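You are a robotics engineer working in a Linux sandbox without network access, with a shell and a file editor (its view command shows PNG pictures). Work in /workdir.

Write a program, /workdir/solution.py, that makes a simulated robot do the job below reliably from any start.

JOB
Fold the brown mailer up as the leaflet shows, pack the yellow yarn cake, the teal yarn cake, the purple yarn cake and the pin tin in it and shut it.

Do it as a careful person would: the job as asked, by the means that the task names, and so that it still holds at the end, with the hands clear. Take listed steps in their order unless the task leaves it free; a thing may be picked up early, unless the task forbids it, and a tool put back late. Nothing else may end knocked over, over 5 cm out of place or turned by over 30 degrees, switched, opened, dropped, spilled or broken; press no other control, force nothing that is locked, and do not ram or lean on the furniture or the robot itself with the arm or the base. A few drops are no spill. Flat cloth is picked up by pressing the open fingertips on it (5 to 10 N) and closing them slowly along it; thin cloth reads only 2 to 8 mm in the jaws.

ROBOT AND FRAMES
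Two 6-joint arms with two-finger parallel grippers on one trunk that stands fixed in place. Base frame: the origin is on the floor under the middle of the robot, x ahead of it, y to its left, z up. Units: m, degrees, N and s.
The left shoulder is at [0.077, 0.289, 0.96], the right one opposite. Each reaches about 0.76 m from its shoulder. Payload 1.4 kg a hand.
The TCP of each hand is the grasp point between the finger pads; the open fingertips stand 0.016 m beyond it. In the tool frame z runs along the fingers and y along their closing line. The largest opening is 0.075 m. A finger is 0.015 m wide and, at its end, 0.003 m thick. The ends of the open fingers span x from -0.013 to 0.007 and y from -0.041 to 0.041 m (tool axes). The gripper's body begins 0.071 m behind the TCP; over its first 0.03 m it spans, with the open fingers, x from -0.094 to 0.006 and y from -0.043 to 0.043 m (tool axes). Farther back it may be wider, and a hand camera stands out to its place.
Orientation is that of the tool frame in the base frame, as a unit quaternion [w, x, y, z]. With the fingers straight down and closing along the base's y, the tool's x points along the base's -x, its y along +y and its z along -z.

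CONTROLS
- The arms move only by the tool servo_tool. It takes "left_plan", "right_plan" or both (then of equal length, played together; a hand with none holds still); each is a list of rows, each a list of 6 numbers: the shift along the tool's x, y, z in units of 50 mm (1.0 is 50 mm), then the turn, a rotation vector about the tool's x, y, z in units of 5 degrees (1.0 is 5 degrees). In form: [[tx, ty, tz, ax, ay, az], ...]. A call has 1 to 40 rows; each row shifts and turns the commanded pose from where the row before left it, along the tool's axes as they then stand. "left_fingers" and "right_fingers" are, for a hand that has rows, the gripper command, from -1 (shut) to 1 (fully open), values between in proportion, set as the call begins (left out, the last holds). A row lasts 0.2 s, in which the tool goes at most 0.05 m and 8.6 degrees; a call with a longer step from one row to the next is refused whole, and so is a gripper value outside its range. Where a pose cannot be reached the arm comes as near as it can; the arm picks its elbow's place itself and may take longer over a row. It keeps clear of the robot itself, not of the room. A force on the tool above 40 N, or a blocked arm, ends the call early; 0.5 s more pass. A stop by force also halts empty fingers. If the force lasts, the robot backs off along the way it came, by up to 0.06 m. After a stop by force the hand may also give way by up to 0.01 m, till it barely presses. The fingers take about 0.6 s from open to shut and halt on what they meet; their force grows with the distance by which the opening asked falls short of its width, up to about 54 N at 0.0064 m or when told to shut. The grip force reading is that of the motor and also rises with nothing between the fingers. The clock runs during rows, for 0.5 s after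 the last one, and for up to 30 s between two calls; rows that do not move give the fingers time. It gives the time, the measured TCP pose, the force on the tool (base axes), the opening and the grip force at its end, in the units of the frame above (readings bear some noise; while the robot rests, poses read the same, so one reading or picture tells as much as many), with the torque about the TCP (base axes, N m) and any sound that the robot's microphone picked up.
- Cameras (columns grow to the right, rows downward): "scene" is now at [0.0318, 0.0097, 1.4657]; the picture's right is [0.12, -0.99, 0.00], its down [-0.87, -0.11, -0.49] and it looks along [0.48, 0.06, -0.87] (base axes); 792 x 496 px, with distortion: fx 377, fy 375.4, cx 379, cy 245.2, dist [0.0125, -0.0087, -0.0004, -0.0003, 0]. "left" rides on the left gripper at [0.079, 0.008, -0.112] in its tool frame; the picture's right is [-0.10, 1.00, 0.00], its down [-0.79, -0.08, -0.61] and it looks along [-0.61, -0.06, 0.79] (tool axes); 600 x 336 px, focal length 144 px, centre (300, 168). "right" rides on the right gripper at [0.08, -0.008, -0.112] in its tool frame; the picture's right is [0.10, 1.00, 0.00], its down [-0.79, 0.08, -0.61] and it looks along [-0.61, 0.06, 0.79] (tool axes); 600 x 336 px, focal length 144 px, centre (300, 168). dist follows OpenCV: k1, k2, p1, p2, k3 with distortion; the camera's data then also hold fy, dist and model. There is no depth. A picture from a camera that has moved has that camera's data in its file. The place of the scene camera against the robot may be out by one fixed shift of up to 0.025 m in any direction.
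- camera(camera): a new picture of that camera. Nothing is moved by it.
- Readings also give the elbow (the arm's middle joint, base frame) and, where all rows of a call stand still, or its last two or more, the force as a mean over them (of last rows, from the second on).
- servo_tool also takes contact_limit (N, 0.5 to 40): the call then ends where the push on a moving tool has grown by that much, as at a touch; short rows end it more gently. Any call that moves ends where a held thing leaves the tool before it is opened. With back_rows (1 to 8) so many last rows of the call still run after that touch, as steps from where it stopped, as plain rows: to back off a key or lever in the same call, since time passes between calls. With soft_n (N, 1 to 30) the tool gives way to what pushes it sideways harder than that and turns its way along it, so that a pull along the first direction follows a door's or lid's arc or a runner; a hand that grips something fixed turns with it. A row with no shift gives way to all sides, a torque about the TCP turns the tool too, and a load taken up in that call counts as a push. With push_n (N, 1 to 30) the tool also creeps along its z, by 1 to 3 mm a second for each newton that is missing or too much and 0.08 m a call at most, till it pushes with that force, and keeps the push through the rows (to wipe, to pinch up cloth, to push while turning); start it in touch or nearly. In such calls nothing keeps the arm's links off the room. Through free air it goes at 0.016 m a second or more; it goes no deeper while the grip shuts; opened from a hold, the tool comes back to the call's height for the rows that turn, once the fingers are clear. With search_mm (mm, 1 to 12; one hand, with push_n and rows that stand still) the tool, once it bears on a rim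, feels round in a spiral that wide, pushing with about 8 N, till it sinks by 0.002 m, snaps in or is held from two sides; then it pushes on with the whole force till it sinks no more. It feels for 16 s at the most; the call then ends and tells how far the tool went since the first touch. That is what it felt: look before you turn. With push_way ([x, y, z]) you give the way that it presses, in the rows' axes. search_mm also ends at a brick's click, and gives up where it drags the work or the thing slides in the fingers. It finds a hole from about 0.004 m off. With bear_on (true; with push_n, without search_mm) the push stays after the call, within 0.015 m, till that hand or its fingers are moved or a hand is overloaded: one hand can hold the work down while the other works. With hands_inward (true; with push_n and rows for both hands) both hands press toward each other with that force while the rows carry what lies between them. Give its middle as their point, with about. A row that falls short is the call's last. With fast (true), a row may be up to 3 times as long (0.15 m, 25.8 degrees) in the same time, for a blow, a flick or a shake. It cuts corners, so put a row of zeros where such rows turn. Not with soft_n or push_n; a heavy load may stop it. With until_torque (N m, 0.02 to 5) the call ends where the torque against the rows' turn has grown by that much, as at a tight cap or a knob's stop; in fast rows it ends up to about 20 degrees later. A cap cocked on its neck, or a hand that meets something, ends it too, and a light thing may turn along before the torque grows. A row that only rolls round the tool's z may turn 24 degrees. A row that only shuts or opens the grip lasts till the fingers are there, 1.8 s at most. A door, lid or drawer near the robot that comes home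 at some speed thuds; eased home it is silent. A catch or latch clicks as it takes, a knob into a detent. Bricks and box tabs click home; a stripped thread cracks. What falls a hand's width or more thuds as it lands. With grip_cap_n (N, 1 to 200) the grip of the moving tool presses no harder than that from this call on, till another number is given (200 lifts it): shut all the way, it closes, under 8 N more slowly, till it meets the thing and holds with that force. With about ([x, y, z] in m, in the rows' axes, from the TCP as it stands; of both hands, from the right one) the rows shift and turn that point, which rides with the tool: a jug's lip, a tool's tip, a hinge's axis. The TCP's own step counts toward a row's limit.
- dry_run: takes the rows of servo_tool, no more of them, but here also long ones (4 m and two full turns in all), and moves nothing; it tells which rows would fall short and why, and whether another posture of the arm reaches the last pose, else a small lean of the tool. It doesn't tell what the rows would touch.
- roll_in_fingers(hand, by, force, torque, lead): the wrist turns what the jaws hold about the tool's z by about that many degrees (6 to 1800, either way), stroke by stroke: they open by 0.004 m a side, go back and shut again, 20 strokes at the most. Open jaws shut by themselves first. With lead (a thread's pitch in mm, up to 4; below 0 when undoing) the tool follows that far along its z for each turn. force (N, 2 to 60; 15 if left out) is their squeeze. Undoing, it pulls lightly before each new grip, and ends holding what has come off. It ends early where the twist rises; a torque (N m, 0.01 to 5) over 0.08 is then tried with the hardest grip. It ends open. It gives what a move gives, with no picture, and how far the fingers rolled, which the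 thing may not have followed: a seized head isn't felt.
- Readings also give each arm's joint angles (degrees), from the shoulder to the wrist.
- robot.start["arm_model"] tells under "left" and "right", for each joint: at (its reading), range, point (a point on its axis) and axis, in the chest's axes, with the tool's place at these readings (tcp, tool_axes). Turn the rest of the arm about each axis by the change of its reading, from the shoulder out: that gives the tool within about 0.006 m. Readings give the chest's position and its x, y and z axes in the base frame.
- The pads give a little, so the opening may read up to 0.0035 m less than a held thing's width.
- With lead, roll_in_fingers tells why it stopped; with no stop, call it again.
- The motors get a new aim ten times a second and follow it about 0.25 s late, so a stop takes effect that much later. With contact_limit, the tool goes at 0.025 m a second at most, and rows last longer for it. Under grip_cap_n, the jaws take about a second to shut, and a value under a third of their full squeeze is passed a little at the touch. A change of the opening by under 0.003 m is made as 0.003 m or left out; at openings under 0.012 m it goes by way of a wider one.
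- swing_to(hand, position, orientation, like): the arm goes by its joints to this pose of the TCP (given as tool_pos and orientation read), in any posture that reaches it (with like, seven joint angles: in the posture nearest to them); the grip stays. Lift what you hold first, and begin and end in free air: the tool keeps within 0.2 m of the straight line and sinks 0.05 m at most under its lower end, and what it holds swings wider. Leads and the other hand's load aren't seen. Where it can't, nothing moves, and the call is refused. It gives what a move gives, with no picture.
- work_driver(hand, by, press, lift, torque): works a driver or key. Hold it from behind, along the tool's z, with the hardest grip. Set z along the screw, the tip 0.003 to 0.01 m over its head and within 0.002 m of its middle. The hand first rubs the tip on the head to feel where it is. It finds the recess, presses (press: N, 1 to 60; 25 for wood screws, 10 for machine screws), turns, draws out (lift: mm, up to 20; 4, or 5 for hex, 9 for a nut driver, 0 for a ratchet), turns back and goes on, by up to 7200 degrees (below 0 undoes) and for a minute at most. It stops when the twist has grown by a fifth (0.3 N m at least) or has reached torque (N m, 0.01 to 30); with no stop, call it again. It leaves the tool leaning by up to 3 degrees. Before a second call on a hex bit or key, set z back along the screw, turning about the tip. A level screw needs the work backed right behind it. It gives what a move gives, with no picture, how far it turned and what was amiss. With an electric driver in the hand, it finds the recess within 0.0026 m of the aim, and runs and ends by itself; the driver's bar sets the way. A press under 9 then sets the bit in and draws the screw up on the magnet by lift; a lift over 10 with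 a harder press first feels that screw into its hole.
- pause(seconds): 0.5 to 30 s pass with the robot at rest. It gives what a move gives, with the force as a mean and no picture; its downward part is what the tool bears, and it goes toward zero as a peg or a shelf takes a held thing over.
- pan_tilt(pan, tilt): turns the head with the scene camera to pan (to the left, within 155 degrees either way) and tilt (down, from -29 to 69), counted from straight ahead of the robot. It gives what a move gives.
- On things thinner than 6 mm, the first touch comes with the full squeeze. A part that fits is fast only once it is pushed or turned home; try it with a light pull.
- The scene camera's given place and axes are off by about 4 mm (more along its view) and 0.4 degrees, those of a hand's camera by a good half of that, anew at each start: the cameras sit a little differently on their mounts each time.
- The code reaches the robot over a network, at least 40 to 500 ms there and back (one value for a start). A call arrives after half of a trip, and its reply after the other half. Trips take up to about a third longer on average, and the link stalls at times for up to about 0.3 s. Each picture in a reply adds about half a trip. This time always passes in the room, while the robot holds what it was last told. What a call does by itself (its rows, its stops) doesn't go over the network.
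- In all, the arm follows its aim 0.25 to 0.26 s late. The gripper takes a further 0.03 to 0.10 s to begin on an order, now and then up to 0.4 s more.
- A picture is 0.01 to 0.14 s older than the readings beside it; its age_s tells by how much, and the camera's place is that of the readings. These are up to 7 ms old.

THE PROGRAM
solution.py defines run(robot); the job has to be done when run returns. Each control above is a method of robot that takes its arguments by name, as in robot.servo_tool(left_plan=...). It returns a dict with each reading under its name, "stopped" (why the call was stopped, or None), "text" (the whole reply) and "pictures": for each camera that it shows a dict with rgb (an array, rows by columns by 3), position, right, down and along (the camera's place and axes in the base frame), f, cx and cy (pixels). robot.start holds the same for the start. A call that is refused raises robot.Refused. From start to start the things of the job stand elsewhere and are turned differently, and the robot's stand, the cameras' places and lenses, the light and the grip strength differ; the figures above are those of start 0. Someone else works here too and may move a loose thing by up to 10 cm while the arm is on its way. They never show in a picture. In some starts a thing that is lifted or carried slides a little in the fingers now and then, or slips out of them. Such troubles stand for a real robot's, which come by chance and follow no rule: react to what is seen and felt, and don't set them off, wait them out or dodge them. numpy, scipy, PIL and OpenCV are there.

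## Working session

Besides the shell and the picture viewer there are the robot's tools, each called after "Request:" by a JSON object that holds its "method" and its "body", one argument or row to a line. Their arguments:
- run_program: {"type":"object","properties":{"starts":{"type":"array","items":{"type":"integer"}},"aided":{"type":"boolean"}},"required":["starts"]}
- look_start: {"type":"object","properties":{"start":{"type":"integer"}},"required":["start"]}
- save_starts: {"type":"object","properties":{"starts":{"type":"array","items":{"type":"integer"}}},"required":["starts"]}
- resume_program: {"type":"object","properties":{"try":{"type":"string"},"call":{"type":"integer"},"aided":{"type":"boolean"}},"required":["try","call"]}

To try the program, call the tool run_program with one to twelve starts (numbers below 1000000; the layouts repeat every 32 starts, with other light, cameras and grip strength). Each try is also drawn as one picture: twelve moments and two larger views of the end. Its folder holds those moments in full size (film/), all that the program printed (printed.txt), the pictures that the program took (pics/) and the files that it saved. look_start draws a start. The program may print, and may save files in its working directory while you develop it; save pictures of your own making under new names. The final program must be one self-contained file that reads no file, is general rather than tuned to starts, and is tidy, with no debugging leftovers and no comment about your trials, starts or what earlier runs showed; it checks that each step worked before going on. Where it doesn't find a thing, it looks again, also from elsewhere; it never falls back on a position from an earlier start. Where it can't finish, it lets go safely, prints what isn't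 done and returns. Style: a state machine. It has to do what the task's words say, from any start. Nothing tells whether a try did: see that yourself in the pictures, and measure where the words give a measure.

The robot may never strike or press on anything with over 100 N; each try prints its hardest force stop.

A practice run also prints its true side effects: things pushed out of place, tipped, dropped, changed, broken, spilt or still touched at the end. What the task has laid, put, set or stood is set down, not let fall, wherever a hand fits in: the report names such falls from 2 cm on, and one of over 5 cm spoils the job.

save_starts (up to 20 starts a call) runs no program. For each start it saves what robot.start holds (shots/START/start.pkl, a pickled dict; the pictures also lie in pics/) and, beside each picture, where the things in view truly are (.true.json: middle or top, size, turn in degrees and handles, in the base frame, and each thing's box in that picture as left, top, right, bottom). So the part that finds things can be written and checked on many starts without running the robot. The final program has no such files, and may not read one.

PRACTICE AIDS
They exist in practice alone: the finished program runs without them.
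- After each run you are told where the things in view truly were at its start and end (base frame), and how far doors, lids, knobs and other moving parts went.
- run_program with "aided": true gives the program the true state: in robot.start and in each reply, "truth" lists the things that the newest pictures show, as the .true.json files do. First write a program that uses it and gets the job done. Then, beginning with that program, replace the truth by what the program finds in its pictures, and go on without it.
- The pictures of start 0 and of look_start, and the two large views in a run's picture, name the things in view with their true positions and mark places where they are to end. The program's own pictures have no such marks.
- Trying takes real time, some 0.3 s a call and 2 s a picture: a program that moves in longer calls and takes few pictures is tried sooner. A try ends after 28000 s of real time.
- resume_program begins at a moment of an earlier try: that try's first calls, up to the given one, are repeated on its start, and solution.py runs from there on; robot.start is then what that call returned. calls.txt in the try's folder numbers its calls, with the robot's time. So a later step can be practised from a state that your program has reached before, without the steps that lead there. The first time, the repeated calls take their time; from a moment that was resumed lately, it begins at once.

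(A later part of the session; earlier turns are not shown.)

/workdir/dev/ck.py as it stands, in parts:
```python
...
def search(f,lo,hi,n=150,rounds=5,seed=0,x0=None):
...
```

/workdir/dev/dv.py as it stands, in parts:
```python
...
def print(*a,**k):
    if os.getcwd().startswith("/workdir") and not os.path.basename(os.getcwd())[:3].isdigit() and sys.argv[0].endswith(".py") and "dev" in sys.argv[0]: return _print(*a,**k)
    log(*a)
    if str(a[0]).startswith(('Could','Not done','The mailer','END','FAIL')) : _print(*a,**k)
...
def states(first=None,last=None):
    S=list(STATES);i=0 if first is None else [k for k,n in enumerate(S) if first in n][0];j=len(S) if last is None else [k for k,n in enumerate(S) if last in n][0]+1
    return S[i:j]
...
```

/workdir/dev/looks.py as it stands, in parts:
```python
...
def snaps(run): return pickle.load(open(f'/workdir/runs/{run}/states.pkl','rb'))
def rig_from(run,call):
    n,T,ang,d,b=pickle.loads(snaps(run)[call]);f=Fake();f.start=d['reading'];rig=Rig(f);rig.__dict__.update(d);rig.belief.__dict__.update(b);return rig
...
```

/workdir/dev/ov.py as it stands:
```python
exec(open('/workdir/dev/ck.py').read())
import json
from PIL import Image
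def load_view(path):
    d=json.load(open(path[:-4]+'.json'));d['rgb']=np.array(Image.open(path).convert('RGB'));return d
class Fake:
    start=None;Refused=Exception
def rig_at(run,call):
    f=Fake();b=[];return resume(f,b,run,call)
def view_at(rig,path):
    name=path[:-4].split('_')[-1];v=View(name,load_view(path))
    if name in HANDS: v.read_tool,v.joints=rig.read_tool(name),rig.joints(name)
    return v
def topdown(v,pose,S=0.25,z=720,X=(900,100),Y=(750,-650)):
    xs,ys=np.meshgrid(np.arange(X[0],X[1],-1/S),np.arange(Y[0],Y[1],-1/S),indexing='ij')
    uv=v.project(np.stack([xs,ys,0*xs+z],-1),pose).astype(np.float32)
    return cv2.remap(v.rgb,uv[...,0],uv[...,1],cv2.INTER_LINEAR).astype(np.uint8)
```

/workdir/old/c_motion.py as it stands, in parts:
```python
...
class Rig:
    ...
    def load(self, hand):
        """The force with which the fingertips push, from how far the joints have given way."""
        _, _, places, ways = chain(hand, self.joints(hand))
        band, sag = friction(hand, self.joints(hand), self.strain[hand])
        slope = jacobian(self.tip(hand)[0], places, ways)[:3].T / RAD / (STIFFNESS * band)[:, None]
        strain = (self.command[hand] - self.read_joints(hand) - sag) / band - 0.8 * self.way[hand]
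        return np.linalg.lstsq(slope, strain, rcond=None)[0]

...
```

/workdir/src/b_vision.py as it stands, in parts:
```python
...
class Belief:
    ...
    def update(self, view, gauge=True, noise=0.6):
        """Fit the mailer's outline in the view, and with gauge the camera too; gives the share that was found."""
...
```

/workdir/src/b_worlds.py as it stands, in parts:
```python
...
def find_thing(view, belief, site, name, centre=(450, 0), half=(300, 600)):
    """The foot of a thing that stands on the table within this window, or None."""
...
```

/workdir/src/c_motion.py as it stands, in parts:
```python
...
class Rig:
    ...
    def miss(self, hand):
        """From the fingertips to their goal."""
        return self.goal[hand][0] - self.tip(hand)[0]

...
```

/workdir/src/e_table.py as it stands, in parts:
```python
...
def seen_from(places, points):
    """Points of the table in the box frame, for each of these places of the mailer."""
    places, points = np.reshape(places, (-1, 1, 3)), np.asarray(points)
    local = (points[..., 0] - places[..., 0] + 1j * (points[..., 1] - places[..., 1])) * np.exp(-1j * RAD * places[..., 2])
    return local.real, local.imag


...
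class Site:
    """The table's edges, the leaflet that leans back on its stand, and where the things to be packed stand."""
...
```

```bash
cd /workdir; cat > dev/t38.py <<'E'
exec(open('/workdir/dev/ov.py').read())
run=sys.argv[1];a,b=int(sys.argv[2]),int(sys.argv[3])
S=pickle.load(open(f'runs/{run}/states.pkl','rb'))
for c in range(a,b+1):
    if c not in S: continue
    r=rig_at(run,c);o,F=r.belief.box()
    print(c,*[f"{h[0]}{F.T@(r.tip(h)[0]-o)} m{F.T@r.miss(h) if r.goal[h] else ''} F{(F.T@r.push[h][:3])}" for h in HANDS if r.tip(h)[0][2]<945])
E
python3 dev/t38.py 151_start434 503 530; echo; python3 dev/t38.py 151_start434 576 604;echo; python3 dev/t38.py 151_start438 522 546
```

```text
503 r[ 56.3  -4.  185.1] m[ 1.  -1.5  2.6] F[0. 0. 0.]
506 r[ 62.1  -4.9 192.2] m[-4.8 -0.6 -4.6] F[0. 0. 0.]
507 r[ 58.1  -4.6 192.3] m[-0.8 -0.9 -4.7] F[0. 0. 0.]
508 r[ 54.6  -5.9 190.4] m[-0.6  0.4 -2.7] F[ 0.  0. -6.]
509 l[ 72.5 149.9 115.2] m[1.9 3.1 2.3] F[0. 0. 0.] r[ 54.6  -5.8 190.3] m[-0.6  0.3 -2.7] F[ 0.  0. -6.]
510 l[ 67.6 110.3 116.5] m[2.8 2.9 1. ] F[0. 0. 0.] r[ 54.5  -5.8 190.3] m[-0.5  0.3 -2.6] F[ 0.  0. -6.]
511 l[ 62.  115.2 116.4] m[-2.1  2.7  1.1] F[0. 0. 0.] r[ 54.5  -5.8 190.4] m[-0.5  0.3 -2.7] F[ 0.  0. -6.]
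512 l[ 60.6 118.1 117.5] m[-0.7 -0.3  0. ] F[0. 0. 0.] r[ 54.4  -5.8 190.4] m[-0.4  0.3 -2.7] F[ 0.  0. -6.]
513 l[ 49.8 117.3 117. ] m[-5.3 -2.2  0.5] F[-0.6 -0.4  0. ] r[ 53.5  -6.  190.4] m[ 0.5  0.5 -2.7] F[ 0.  0. -6.]
515 l[ 46.1 115.2 116.6] m[-1.6 -0.1  0.9] F[-0.6 -0.4  0. ] r[ 53.2  -6.  190.4] m[ 0.8  0.5 -2.7] F[ 0.  0. -6.]
516 l[ 33.1 106.1 116.2] m[-0.5 -0.5  1.3] F[-0.7 -1.2  0. ] r[ 53.   -5.9 190.4] m[ 1.   0.4 -2.7] F[ 0.  0. -6.]
517 l[ 18.7  89.1 114.8] m[5.5 3.6 2.7] F[-0.  -1.8  0. ] r[ 53.   -5.9 190.4] m[ 1.   0.5 -2.7] F[ 0.  0. -6.]
519 l[ 25.5  94.5 117.3] m[-1.3 -1.9  0.2] F[-0.  -1.8  0. ] r[ 53.   -5.9 190.4] m[ 1.   0.5 -2.7] F[ 0.  0. -6.]
520 l[ 24.9  69.3 119.4] m[-2.6  4.5 -1.9] F[ 1.  -1.7 -0. ] r[ 53.   -5.9 190.4] m[ 1.   0.5 -2.7] F[ 0.  0. -6.]
521 l[ 22.1  73.5 115.9] m[0.2 0.4 1.6] F[ 1.  -1.7 -0. ] r[ 53.2  -5.9 190.4] m[ 0.8  0.4 -2.7] F[ 0.  0. -6.]
522 l[ 36.9  56.  120.8] m[-4.2  3.2 -3.3] F[ 2.3 -1.  -0. ] r[ 55.   -5.8 190.6] m[-1.   0.3 -2.9] F[ 0.  0. -6.]
523 l[ 34.5  58.8 117.9] m[-1.8  0.4 -0.4] F[ 2.3 -1.  -0. ] r[ 55.1  -5.8 190.5] m[-1.1  0.3 -2.8] F[ 0.  0. -6.]
524 l[ 38.4  57.8 121.1] m[-4.6  1.5 -3.6] F[ 2.3 -1.  -0. ] r[ 55.3  -5.7 190.6] m[-1.3  0.3 -2.9] F[ 0.  0. -6.]
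526 l[ 33.8  60.6 116.5] m[ 0.  -1.3  1. ] F[ 2.3 -1.  -0. ] r[ 55.2  -5.9 190.5] m[-1.2  0.4 -2.8] F[ 0.  0. -6.]
527 l[ 29.1 104.7 117.5] m[-1.3  2.9 -0. ] F[0. 0. 0.] r[ 55.1  -5.9 190.5] m[-1.1  0.4 -2.8] F[ 0.  0. -6.]
528 l[ 18.5 134.7 182.1] m[-4.   1.8 -2.2] F[0. 0. 0.] r[ 55.   -5.9 190.5] m[-1.   0.4 -2.8] F[ 0.  0. -6.]
529 r[ 54.8  -5.8 190.5] m[-0.8  0.3 -2.8] F[ 0.  0. -6.]
530 r[ 54.9  -4.9 192.7] m[-0.1 -0.9 -2.2] F[0. 0. 0.]

576 l[ 53.7   4.  183.4] m[1.8 1.5 4.2] F[0. 0. 0.]
579 l[ 56.2   5.  188.5] m[-0.6  0.5 -0.8] F[0. 0. 0.]
580 l[ 56.1   4.8 187.8] m[-0.6  0.7 -0.2] F[0. 0. 0.]
581 l[ 54.8   4.8 186.1] m[-0.8  0.7  1.6] F[ 0.  0. -6.]
582 l[ 54.7   4.8 186.1] m[-0.7  0.7  1.5] F[ 0.  0. -6.] r[  73.5 -153.2  114.7] m[ 2.2 -1.   2.8] F[0. 0. 0.]
583 l[ 54.7   4.8 186.1] m[-0.7  0.6  1.6] F[ 0.  0. -6.] r[  68.6 -113.2  118.3] m[ 3.1 -1.  -0.8] F[0. 0. 0.]
584 l[ 54.7   4.8 186.1] m[-0.7  0.6  1.6] F[ 0.  0. -6.] r[  59.8 -118.5  118.9] m[ 1.3 -0.4 -1.4] F[0. 0. 0.]
585 l[ 54.6   4.8 186.1] m[-0.6  0.6  1.6] F[ 0.  0. -6.] r[  44.7 -117.9  118.4] m[ 1.2  1.7 -0.9] F[-0.6  0.4  0. ]
586 l[ 54.5   4.8 186.1] m[-0.5  0.7  1.6] F[ 0.  0. -6.] r[  36.  -110.2  118.1] m[-1.4  3.4 -0.6] F[-0.7  1.2  0. ]
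589 l[ 54.2   4.8 186. ] m[-0.2  0.7  1.7] F[ 0.  0. -6.] r[  33.7 -105.7  117. ] m[ 1.  -1.1  0.5] F[-0.7  1.2  0. ]
590 l[ 54.3   5.  186. ] m[-0.3  0.5  1.7] F[ 0.  0. -6.] r[ 22.6 -92.3 117.3] m[ 3.5 -1.5  0.2] F[-0.   1.8  0. ]
592 l[ 54.2   5.  186.1] m[-0.2  0.5  1.6] F[ 0.  0. -6.] r[ 25.  -93.9 115.6] m[1.  0.1 1.9] F[-0.   1.8  0. ]
593 l[ 54.2   5.  186. ] m[-0.2  0.5  1.6] F[ 0.  0. -6.] r[ 27.1 -72.8 122.5] m[-2.8 -2.1 -5. ] F[ 1.   1.7 -0. ]
595 l[ 54.2   5.  186. ] m[-0.2  0.5  1.6] F[ 0.  0. -6.] r[ 25.3 -75.7 118.4] m[-1.   0.7 -0.9] F[ 1.   1.7 -0. ]
596 l[ 57.3   4.6 185.9] m[-3.3  0.9  1.8] F[ 0.  0. -6.] r[ 40.2 -59.8 121.8] m[-5.7 -0.4 -4.3] F[ 2.3  1.  -0. ]
598 l[ 57.3   4.6 185.9] m[-3.3  0.9  1.8] F[ 0.  0. -6.] r[ 34.5 -60.6 116.4] m[-0.1  0.4  1.1] F[ 2.3  1.  -0. ]
599 l[ 57.3   4.7 185.9] m[-3.3  0.8  1.8] F[ 0.  0. -6.] r[ 38.7 -60.4 119.4] m[-2.4 -0.2 -1.9] F[ 2.3  1.  -0. ]
601 l[ 57.1   4.7 185.7] m[-3.1  0.8  1.9] F[ 0.  0. -6.] r[ 34.3 -61.6 115.7] m[2.  1.  1.8] F[ 2.3  1.  -0. ]
602 l[ 57.    4.8 185.8] m[-3.   0.7  1.9] F[ 0.  0. -6.] r[  30.5 -108.7  118.2] m[-0.4 -0.3 -0.7] F[0. 0. 0.]
603 l[ 56.8   4.7 185.8] m[-2.8  0.8  1.8] F[ 0.  0. -6.] r[  21.1 -137.7  183.4] m[-4.3 -0.2 -3.5] F[0. 0. 0.]
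604 l[ 56.8   4.8 185.9] m[-2.8  0.7  1.8] F[ 0.  0. -6.]

522 r[ 56.4  -3.8 185.3] m[ 1.  -1.7  2.3] F[0. 0. 0.]
524 r[ 58.4  -5.8 187.1] m[-1.   0.3  0.5] F[0. 0. 0.]
525 r[ 58.8  -5.9 186.7] m[-1.4  0.4  0.9] F[0. 0. 0.]
526 r[ 55.2  -7.6 184.9] m[-1.2  2.1  2.8] F[ 0.  0. -6.]
527 l[ 72.4 152.7 113.7] m[ 1.9 -0.1  3.8] F[0. 0. 0.] r[ 55.2  -7.6 184.9] m[-1.2  2.1  2.8] F[ 0.  0. -6.]
528 l[ 67.6 112.  118.2] m[ 2.8  0.6 -0.7] F[0. 0. 0.] r[ 55.2  -7.6 184.9] m[-1.2  2.1  2.8] F[ 0.  0. -6.]
529 l[ 60.9 114.3 119. ] m[-1.   3.  -1.5] F[0. 0. 0.] r[ 55.2  -7.6 184.9] m[-1.2  2.1  2.8] F[ 0.  0. -6.]
530 l[ 60.3 118.6 116.9] m[-0.4 -1.3  0.6] F[0. 0. 0.] r[ 55.1  -7.6 184.9] m[-1.1  2.1  2.8] F[ 0.  0. -6.]
531 l[ 50.7 119.  118. ] m[-6.2 -4.5 -0.5] F[-0.6 -0.4  0. ] r[ 54.7  -7.5 184.9] m[-0.7  2.   2.8] F[ 0.  0. -6.]
533 l[ 46.6 114.7 117.2] m[-2.  -0.2  0.3] F[-0.6 -0.4  0. ] r[ 54.3  -7.5 184.9] m[-0.3  2.   2.7] F[ 0.  0. -6.]
534 l[ 38.  108.7 118.4] m[-5.1 -3.5 -0.9] F[-0.7 -1.2  0. ] r[ 54.2  -7.5 184.9] m[-0.2  2.   2.7] F[ 0.  0. -6.]
537 l[ 25.5 101.2 116.6] m[7.4 4.  0.9] F[-0.7 -1.2  0. ] r[ 53.8  -7.4 184.8] m[0.2 1.9 2.9] F[ 0.  0. -6.]
538 l[ 21.6  91.2 118.2] m[ 2.6  1.1 -0.7] F[-0.  -1.8  0. ] r[ 53.8  -7.4 184.8] m[0.2 1.9 2.9] F[ 0.  0. -6.]
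539 l[ 23.4  70.5 118.7] m[-1.   3.1 -1.2] F[ 1.  -1.7 -0. ] r[ 53.8  -7.4 184.8] m[0.2 1.9 2.9] F[ 0.  0. -6.]
540 l[ 23.4  73.3 117. ] m[-1.   0.2  0.5] F[ 1.  -1.7 -0. ] r[ 54.   -7.3 184.8] m[0.  1.9 2.9] F[ 0.  0. -6.]
541 l[ 35.2  60.3 116.7] m[-2.4 -1.4  0.8] F[ 2.3 -1.  -0. ] r[ 56.6  -7.6 184.8] m[-2.6  2.1  2.8] F[ 0.  0. -6.]
542 l[ 36.4  59.5 117.4] m[-2.1 -0.8  0.1] F[ 2.3 -1.  -0. ] r[ 56.7  -7.6 184.7] m[-2.7  2.1  2.9] F[ 0.  0. -6.]
543 l[ 37.1  58.  118.1] m[-2.8  0.8 -0.6] F[ 2.3 -1.  -0. ] r[ 56.6  -7.7 184.7] m[-2.6  2.2  3. ] F[ 0.  0. -6.]
544 l[ 27.1 105.1 116.1] m[1.1 2.1 1.4] F[0. 0. 0.] r[ 56.3  -7.6 184.7] m[-2.3  2.1  3. ] F[ 0.  0. -6.]
545 l[ 16.6 133.6 182.7] m[-1.6  2.4 -2.8] F[0. 0. 0.] r[ 56.2  -7.6 184.7] m[-2.2  2.1  3. ] F[ 0.  0. -6.]
546 r[ 56.3  -7.4 184.9] m[-2.3  1.9  2.8] F[ 0.  0. -6.]
```

```bash
cd /workdir; diff old/src_0650/h_lid.py src/h_lid.py; grep -l "wing stands" runs/1[2-5]*/log.txt runs/1[2-5]*/printed.txt 2>/dev/null; for f in runs/1[34]*/log.txt; do echo -n "$f: "; sed -n '/fold the left wing/,/fold the tuck/p' $f | grep -o '[LR]w:[0-9?]*/[0-9]*' | tr '\n' ' '; echo; done | grep w:
```

```text
7c7
< WING_PATH = (-20, 0, 30, 60, 90, 120, 157, 120, 95, 62)
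---
> WING_PATH = (0, 119), (30, 116), (60, 113), (90, 114), (120, 118), (157, 119), (157, 119)  # angle, fingertip's y
32a33
>     first, last = vec(56, 88, 0), vec(53, 55, -35)
33a35,42
>     gripped = rig.tip(holder)[0]
> 
>     def pushed(angle, y=119, rest=0, offset=(0, 0, 0)):
>         """The aim follows the lid, which leans as far as the hand that holds it gives way."""
>         axes = stance(hand, *first + (last - first) * np.clip(angle / 90, 0, 1))
>         place, axes, push = bend(TRAY, hand + " wing", angle, 170, SIDE[hand] * y, axes, rest)
>         return place + sided(hand, *offset) + (rig.tip(holder)[0] - gripped) * (0.6, 1, 0), axes, push
> 
35,39c44,51
<     first, last = vec(56, 88, 0), vec(53, 55, -35)
<     aims = [bend(TRAY, hand + " wing", angle, 170, SIDE[hand] * 119,
<                  stance(hand, *first + (last - first) * np.clip(angle / 90, 0, 1)), rest=0 if i < 7 else 80)
<             for i, angle in enumerate(WING_PATH)]
<     push_flap(rig, hand, [(4, 40, 0)], aims, 9, closely=True)
---
>     work(rig, hand, pushed(-20, offset=(4, 40, 0))[:2], 0, step=25, hold=1)
>     work(rig, hand, pushed(-20), step=12, hold=0)
>     for stage in WING_PATH:
>         work(rig, hand, pushed(*stage), step=8, hold=0)
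>         rig.settle([hand], 3, 3)
>     rig.reading = rig.robot.pause(seconds=9)
>     work(rig, hand, [pushed(angle, rest=80) for angle in (120, 95, 62)], step=8)
>     lift_off(rig, hand)
runs/120_start111/log.txt
runs/122_start128/log.txt
runs/122_start132/log.txt
runs/122_start149/log.txt
runs/122_start159/log.txt
runs/124_start149/log.txt
runs/125_start149/log.txt
runs/127_start149/log.txt
runs/134_start137/log.txt
runs/144_start203/log.txt
runs/144_start219/log.txt
runs/148_start212/log.txt
runs/148_start215/log.txt
runs/148_start217/log.txt
runs/148_start222/log.txt
runs/148_start227/log.txt
runs/148_start231/log.txt
runs/148_start255/log.txt
runs/151_start434/log.txt
runs/120_start111/printed.txt
runs/122_start128/printed.txt
runs/122_start132/printed.txt
runs/122_start149/printed.txt
runs/122_start159/printed.txt
runs/124_start149/printed.txt
runs/125_start149/printed.txt
runs/127_start149/printed.txt
runs/134_start137/printed.txt
runs/144_start203/printed.txt
runs/144_start219/printed.txt
runs/148_start212/printed.txt
runs/148_start215/printed.txt
runs/148_start217/printed.txt
runs/148_start222/printed.txt
runs/148_start227/printed.txt
runs/148_start231/printed.txt
runs/148_start255/printed.txt
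runs/150_start438/printed.txt
runs/151_start434/printed.txt
runs/134_start136/log.txt: Lw:89/91 Rw:86/87 
runs/134_start137/log.txt: Lw:86/87 Rw:84/85 Rw:89/90 
runs/144_start203/log.txt: Lw:85/86 Rw:17/16 Rw:89/89 
runs/144_start206/log.txt: Lw:88/88 Rw:89/90 
runs/144_start211/log.txt: Lw:89/88 Rw:85/87 
runs/144_start219/log.txt: Lw:87/86 Lw:90/88 Rw:88/88 
runs/148_start212/log.txt: Lw:84/84 Lw:86/87 Rw:87/88 
runs/148_start215/log.txt: Lw:82/80 Lw:86/83 Rw:80/84 Rw:87/87 
runs/148_start217/log.txt: Lw:81/83 Lw:88/89 Rw:27/28 Rw:83/84 Rw:85/86 
runs/148_start222/log.txt: Lw:85/86 Lw:89/90 Rw:90/91 
runs/148_start227/log.txt: Lw:85/86 Rw:24/22 Rw:20/19 Rw:91/91 
runs/148_start231/log.txt: Lw:84/84 Lw:87/88 Rw:87/88 
runs/148_start238/log.txt: Lw:94/96 Rw:98/99 
runs/148_start255/log.txt: Lw:82/83 Lw:86/87 Rw:85/86 
```

```bash
cd /workdir; sed -n '/fold the right wing/,/fold the tuck/p' runs/148_start227/log.txt; sed -n '/fold the right wing/,/fold the tuck/p' runs/148_start217/log.txt;  cat runs/149_start227/log.txt
```

```text
[563] t1134 >> fold the right wing
  [596] box[412. -27.  -1.] e[ 2.3 -1.7 -0.3] Rw:24/22
Could not fold the right wing: the right wing stands at 22 degrees only
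  [597] box[412. -27.  -1.] e[ 2.3 -1.7 -0.4]
  [597] tow [414.3 -28.7  -1.4] [403. -20.   0.]
  [612] box[403. -15.   0.] e[ 1.1 -1.7 -0.1]
[612] t1227 >> fold the right wing
  [649] box[411. -23.   0.] e[ 2.1 -1.1 -0.2]
Could not fold the right wing: the right wing stands at 22 degrees only
  [650] box[411. -23.   0.] e[ 2.1 -1.3 -0.2]
  [650] tow [413.1 -24.3  -0.2] [403. -20.   0.]
  [665] box[400. -16.   0.] e[ 1.9 -1.4  0.1]
[665] t1325 >> fold the right wing
  [699] box[402. -16.   0.] e[ 2.2 -1.9  0.2] tuck:2/0 Rw:20/19
Could not fold the right wing: the right wing stands at 19 degrees only
  [700] box[402. -16.   0.] e[ 2.2 -2.   0.2]
[700] t1390 >> fold the right wing
  [727] box[413. -21.   0.] e[ 2.1 -2.   0.2] tuck:-0/-2 Rw:91/91
  [728] box[413. -21.   0.] e[ 2.2 -2.1  0.2]
  [728] tow [415.2 -23.1   0.2] [403. -20.   0.]
  [740] box[399. -18.   0.] e[ 1.4 -2.   0.2]
[740] t1474 >> fold the tuck flap
[653] t1324 >> fold the right wing
  [684] box[416. -22.   1.] e[ 0.5 -0.7  0. ] Rw:27/28
Could not fold the right wing: the right wing stands at 28 degrees only
  [685] box[416. -22.   1.] e[ 0.4 -0.8  0.1]
  [685] tow [416.4 -22.8   1.1] [403. -20.   0.]
  [696] box[401. -19.   0.] e[-0.4 -0.2 -0.7]
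[696] t1411 >> fold the right wing
  [726] box[414. -23.   0.] e[ 0.2 -0.3 -0.3] Rw:83/84
Could not fold the right wing: the right wing stands at 84 degrees only
  [727] box[414. -23.   0.] e[ 0.2 -0.4 -0.2]
  [727] tow [414.2 -23.4  -0.2] [403. -20.   0.]
  [739] box[402. -18.   1.] e[-0.4 -0.1 -0.6]
[739] t1498 >> fold the right wing
  [769] box[411. -19.   1.] e[-0.1 -0.7  0.1] Rw:85/86
  [770] box[411. -19.   1.] e[-0.1 -0.8  0.1]
  [770] tow [410.9 -19.8   1.1] [403. -20.   0.]
  [785] box[399. -17.   0.] e[-0.5 -0.8 -0.1]
[785] t1588 >> fold the tuck flap
[564] start [399. -20.  -1.] tilt 0 {'back': None, 'lid': None, 'tuck': None, 'Rw': 16.7, 'Lw': 85.2}
[571] pinched [399. -20.  -1.] tilt 0 {'back': 89.9, 'lid': -0.8, 'tuck': 0.3, 'Rw': 16.7, 'Lw': 85.2} l[ 56.7   1.7 189.6]
[573] pressed [399. -20.  -1.] tilt 1 {'back': 89.9, 'lid': -0.8, 'tuck': 1.4, 'Rw': 16.7, 'Lw': 85.2} l[ 57.1   1.6 188.3]
[576] settled [399. -19.  -2.] tilt 0 {'back': 89.9, 'lid': 0.6, 'tuck': -0.2, 'Rw': 16.7, 'Lw': 85.2} l[ 52.7   4.  188. ]
[580] push [399. -18.  -2.] tilt 0 {'back': 90.0, 'lid': 0.6, 'tuck': -0.2, 'Rw': 16.7, 'Lw': 85.2} l[ 52.4   4.5 187.9] r[  60.7 -113.4  118.6]
[582] push [399. -18.  -2.] tilt 0 {'back': 90.0, 'lid': 0.7, 'tuck': -0.4, 'Rw': 24.3, 'Lw': 85.2} l[ 52.2   4.5 188. ] r[  46.  -115.9  118.6]
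[587] push [398. -16.  -2.] tilt 0 {'back': 90.6, 'lid': 1.4, 'tuck': -2.6, 'Rw': 46.5, 'Lw': 85.2} l[ 48.9   5.6 187.8] r[  32.7 -106.8  114.4]
[590] push [397. -15.  -2.] tilt 0 {'back': 90.7, 'lid': 1.3, 'tuck': -2.7, 'Rw': 77.1, 'Lw': 85.2} l[ 48.6   6.7 188.1] r[ 28.  -93.  114.9]
[595] push [397. -11.  -1.] tilt 0 {'back': 90.6, 'lid': 0.1, 'tuck': -1.5, 'Rw': 98.3, 'Lw': 85.2} l[ 50.6  11.1 188. ] r[ 24.5 -78.  115.5]
[600] push [399.  -7.   0.] tilt 1 {'back': 90.2, 'lid': 0.1, 'tuck': 0.1, 'Rw': 118.6, 'Lw': 85.2} l[ 53.5  13.9 188.1] r[ 37.7 -65.7 115.1]
[605] off [399.  -7.   0.] tilt 0 {'back': 90.0, 'lid': -0.3, 'tuck': 0.0, 'Rw': 67.1, 'Lw': 85.2} l[ 53.   14.2 188. ]
[607] unpressed [399. -11.  -1.] tilt 1 {'back': 90.0, 'lid': -0.4, 'tuck': -0.1, 'Rw': 67.1, 'Lw': 85.2} l[ 52.8  11.5 190.3]
[609] opened [399. -11.  -1.] tilt 0 {'back': 90.0, 'lid': -0.1, 'tuck': -0.1, 'Rw': 67.0, 'Lw': 85.2} l[ 54.1  11.7 191.2]
[611] lifted [399. -11.  -1.] tilt 0 {'back': 90.0, 'lid': -0.1, 'tuck': -0.1, 'Rw': 67.0, 'Lw': 85.2}
[613] parked [399. -11.  -1.] tilt 0 {'back': None, 'lid': None, 'tuck': None, 'Rw': 67.0, 'Lw': 85.2}
END call 613
```

```bash
cd /workdir; cat > dev/t39.py <<'E'
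exec(open('/workdir/dev/looks.py').read())
for run in sys.argv[1:]:
    L=open(f'runs/{run}/log.txt').read().split('\n');S=snaps(run)
    cams=[int(l.split()[0]) for l in open(f'runs/{run}/calls.txt') if l.split()[-1]=='camera']
    pics=sorted([p for p in glob.glob(f'runs/{run}/pics/*.png') if not os.path.basename(p).startswith('000')],key=lambda p:int(os.path.basename(p).split('_')[0]))
    if len(cams)!=len(pics): print(run,'mismatch');continue
    pic=dict(zip(cams,pics));out=[]
    for a,l in zip(L,L[1:]):
        if not l.startswith('   packed'): continue
        n=int(re.match(r'\s+\[(\d+)\]',a)[1]);name=re.match(r'   packed (.*?) \[',l)[1];true=np.array(re.search(r'\[(.*?)\]',l)[1].split(),float)
        if n not in S: continue
        r=rig_from(run,n);v=view_at(r,pic[n]);site=Site.__new__(Site);site.__dict__.update(r.site)
        f=find_thing(v,r.belief,site,name,r.belief['box'],(130,160))
        out.append(f"{name[:3]} {true} e{np.ravel(seen_from(r.belief['box'],[f]))-true if f is not None else None}")
    print(run,*out)
E
python3 dev/t39.py $(ls -d runs/144_* runs/148_* runs/151_* runs/134_* | xargs -n1 basename)
```

```text
134_start136 pin [18.1 54.3] e[1.7 0.4] pur [-5.3 14.9] e[3.  0.3] tea [ 16.4 -21.7] e[ 3.8 -2.1] yel [ -2.9 -61.1] e[ 4.8 -1.1]
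134_start137 pur [14. 55.] e[4.4 0.1] tea [-3. 14.] e[ 3.9 -0.2] pin [ 14. -24.] e[ 3.6 -0.6] yel [ -5. -63.] eNone
134_start149
134_start159
144_start203 pin [16. 58.] e[ 2.1 -0.2] pur [-4. 22.] e[ 3.  -0.1] yel [ 17. -20.] e[ 2.7 -2.6] tea [ -4. -58.] e[ 5.7 -1. ]
144_start206 pin [18. 58.] e[3.3 0.1] pur [-6. 19.] e[2.9 1.3] yel [ 17. -20.] e[ 3.4 -1.9] tea [ -2. -59.] e[ 5.2 -1.5]
144_start211 pin [15. 60.] e[ 4.5 -1.4] pur [-5. 15.] e[ 3.6 -0.6] yel [ 17. -19.] e[ 6.1 -2.4] tea [ -1. -59.] e[ 4. -1.]
144_start215
144_start217
144_start219 pur [19.  56.3] e[2.7 0.7] pin [-1.3 19. ] e[ 1.7 -1.2] tea [ 17. -21.] e[ 3.6 -0.9] yel [ -2. -57.] e[ 4.3 -3.1]
148_start212 pur [17.  58.3] e[ 3.5 -0.2] pin [-1.4 22. ] e[ 2.9 -1.3] tea [ 16.2 -12.7] e[ 3.1 -1.3] yel [ -5.  -56.1] e[1.9 0.3]
148_start215 pur [15. 55.] e[ 3.4 -0.2] pin [-1.7 19. ] e[ 2.6 -0.7] yel [ 15.6 -22.3] eNone tea [ -2.1 -61. ] e[ 4.  -1.4]
148_start217 pur [15. 59.] e[2.2 0.9] yel [-4. 26.] e[2.8 0.1] pin [ 19. -11.] e[ 2.2 -0.8] tea [ -4. -57.] e[ 4.5 -0.3]
148_start222 pur [14. 61.] e[2.9 0.1] pin [-1.7 19. ] e[ 2.  -0.3] tea [ 15.6 -20.3] e[ 3.1 -1.3] yel [ -4.  -58.9] e[ 5.8 -1.6]
148_start227 pin [18.  57.7] e[ 1.5 -0.3] tea [-4.8 22.8] e[ 2.1 -0.5] pur [ 13. -18.] e[ 5.1 -1. ] yel [ -4.1 -54.1] e[ 0.2 -0.1]
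148_start231 pin [15.9 61.6] e[ 3.2 -0. ] pur [-3.7 18.9] e[2.8 0.9] yel [ 19. -20.] e[ 2.7 -2.8] tea [ -3.  -57.1] e[ 3.8 -1.5]
148_start238 pin [15. 55.] e[ 3.2 -0.1] pur [-7. 17.] e[4.8 0. ] yel [ 15. -21.] e[ 3.5 -3.9] tea [ -4. -57.] e[ 4.8 -1.6]
148_start255 yel [15.  58.7] e[ 1.4 -0.5] pin [-3. 18.] e[ 6.2 -0.1] pur [ 12. -22.] e[ 6.9 -0.7] tea [ -5.  -58.1] e[ 3.3 -1.7]
151_start434 pin [18. 56.] e[ 2.9 -0. ] pur [-4. 16.] e[ 1.9 -0. ] yel [ 18. -21.] e[ 3.4 -2.4] tea [ -5. -61.] e[ 4.4 -1.3]
151_start438 pur [18. 56.] e[3.2 0.5] pin [-3.8 12.1] e[2.6 0.2] tea [ 14.7 -19.3] e[ 3.7 -0.8] yel [ -3. -59.] e[1.1 1. ]
151_start440 pur [19. 60.] e[ 2.6 -0. ] pin [ 1. 17.] e[ 1.6 -0.9]
151_start442 yel [15. 54.] e[ 3.1 -3.4] pin [-3. 15.] e[ 5.2 -0.1] pur [ 15. -24.] e[ 3.2 -0.3] tea [ -4. -58.] e[ 5.1 -0.1]
```

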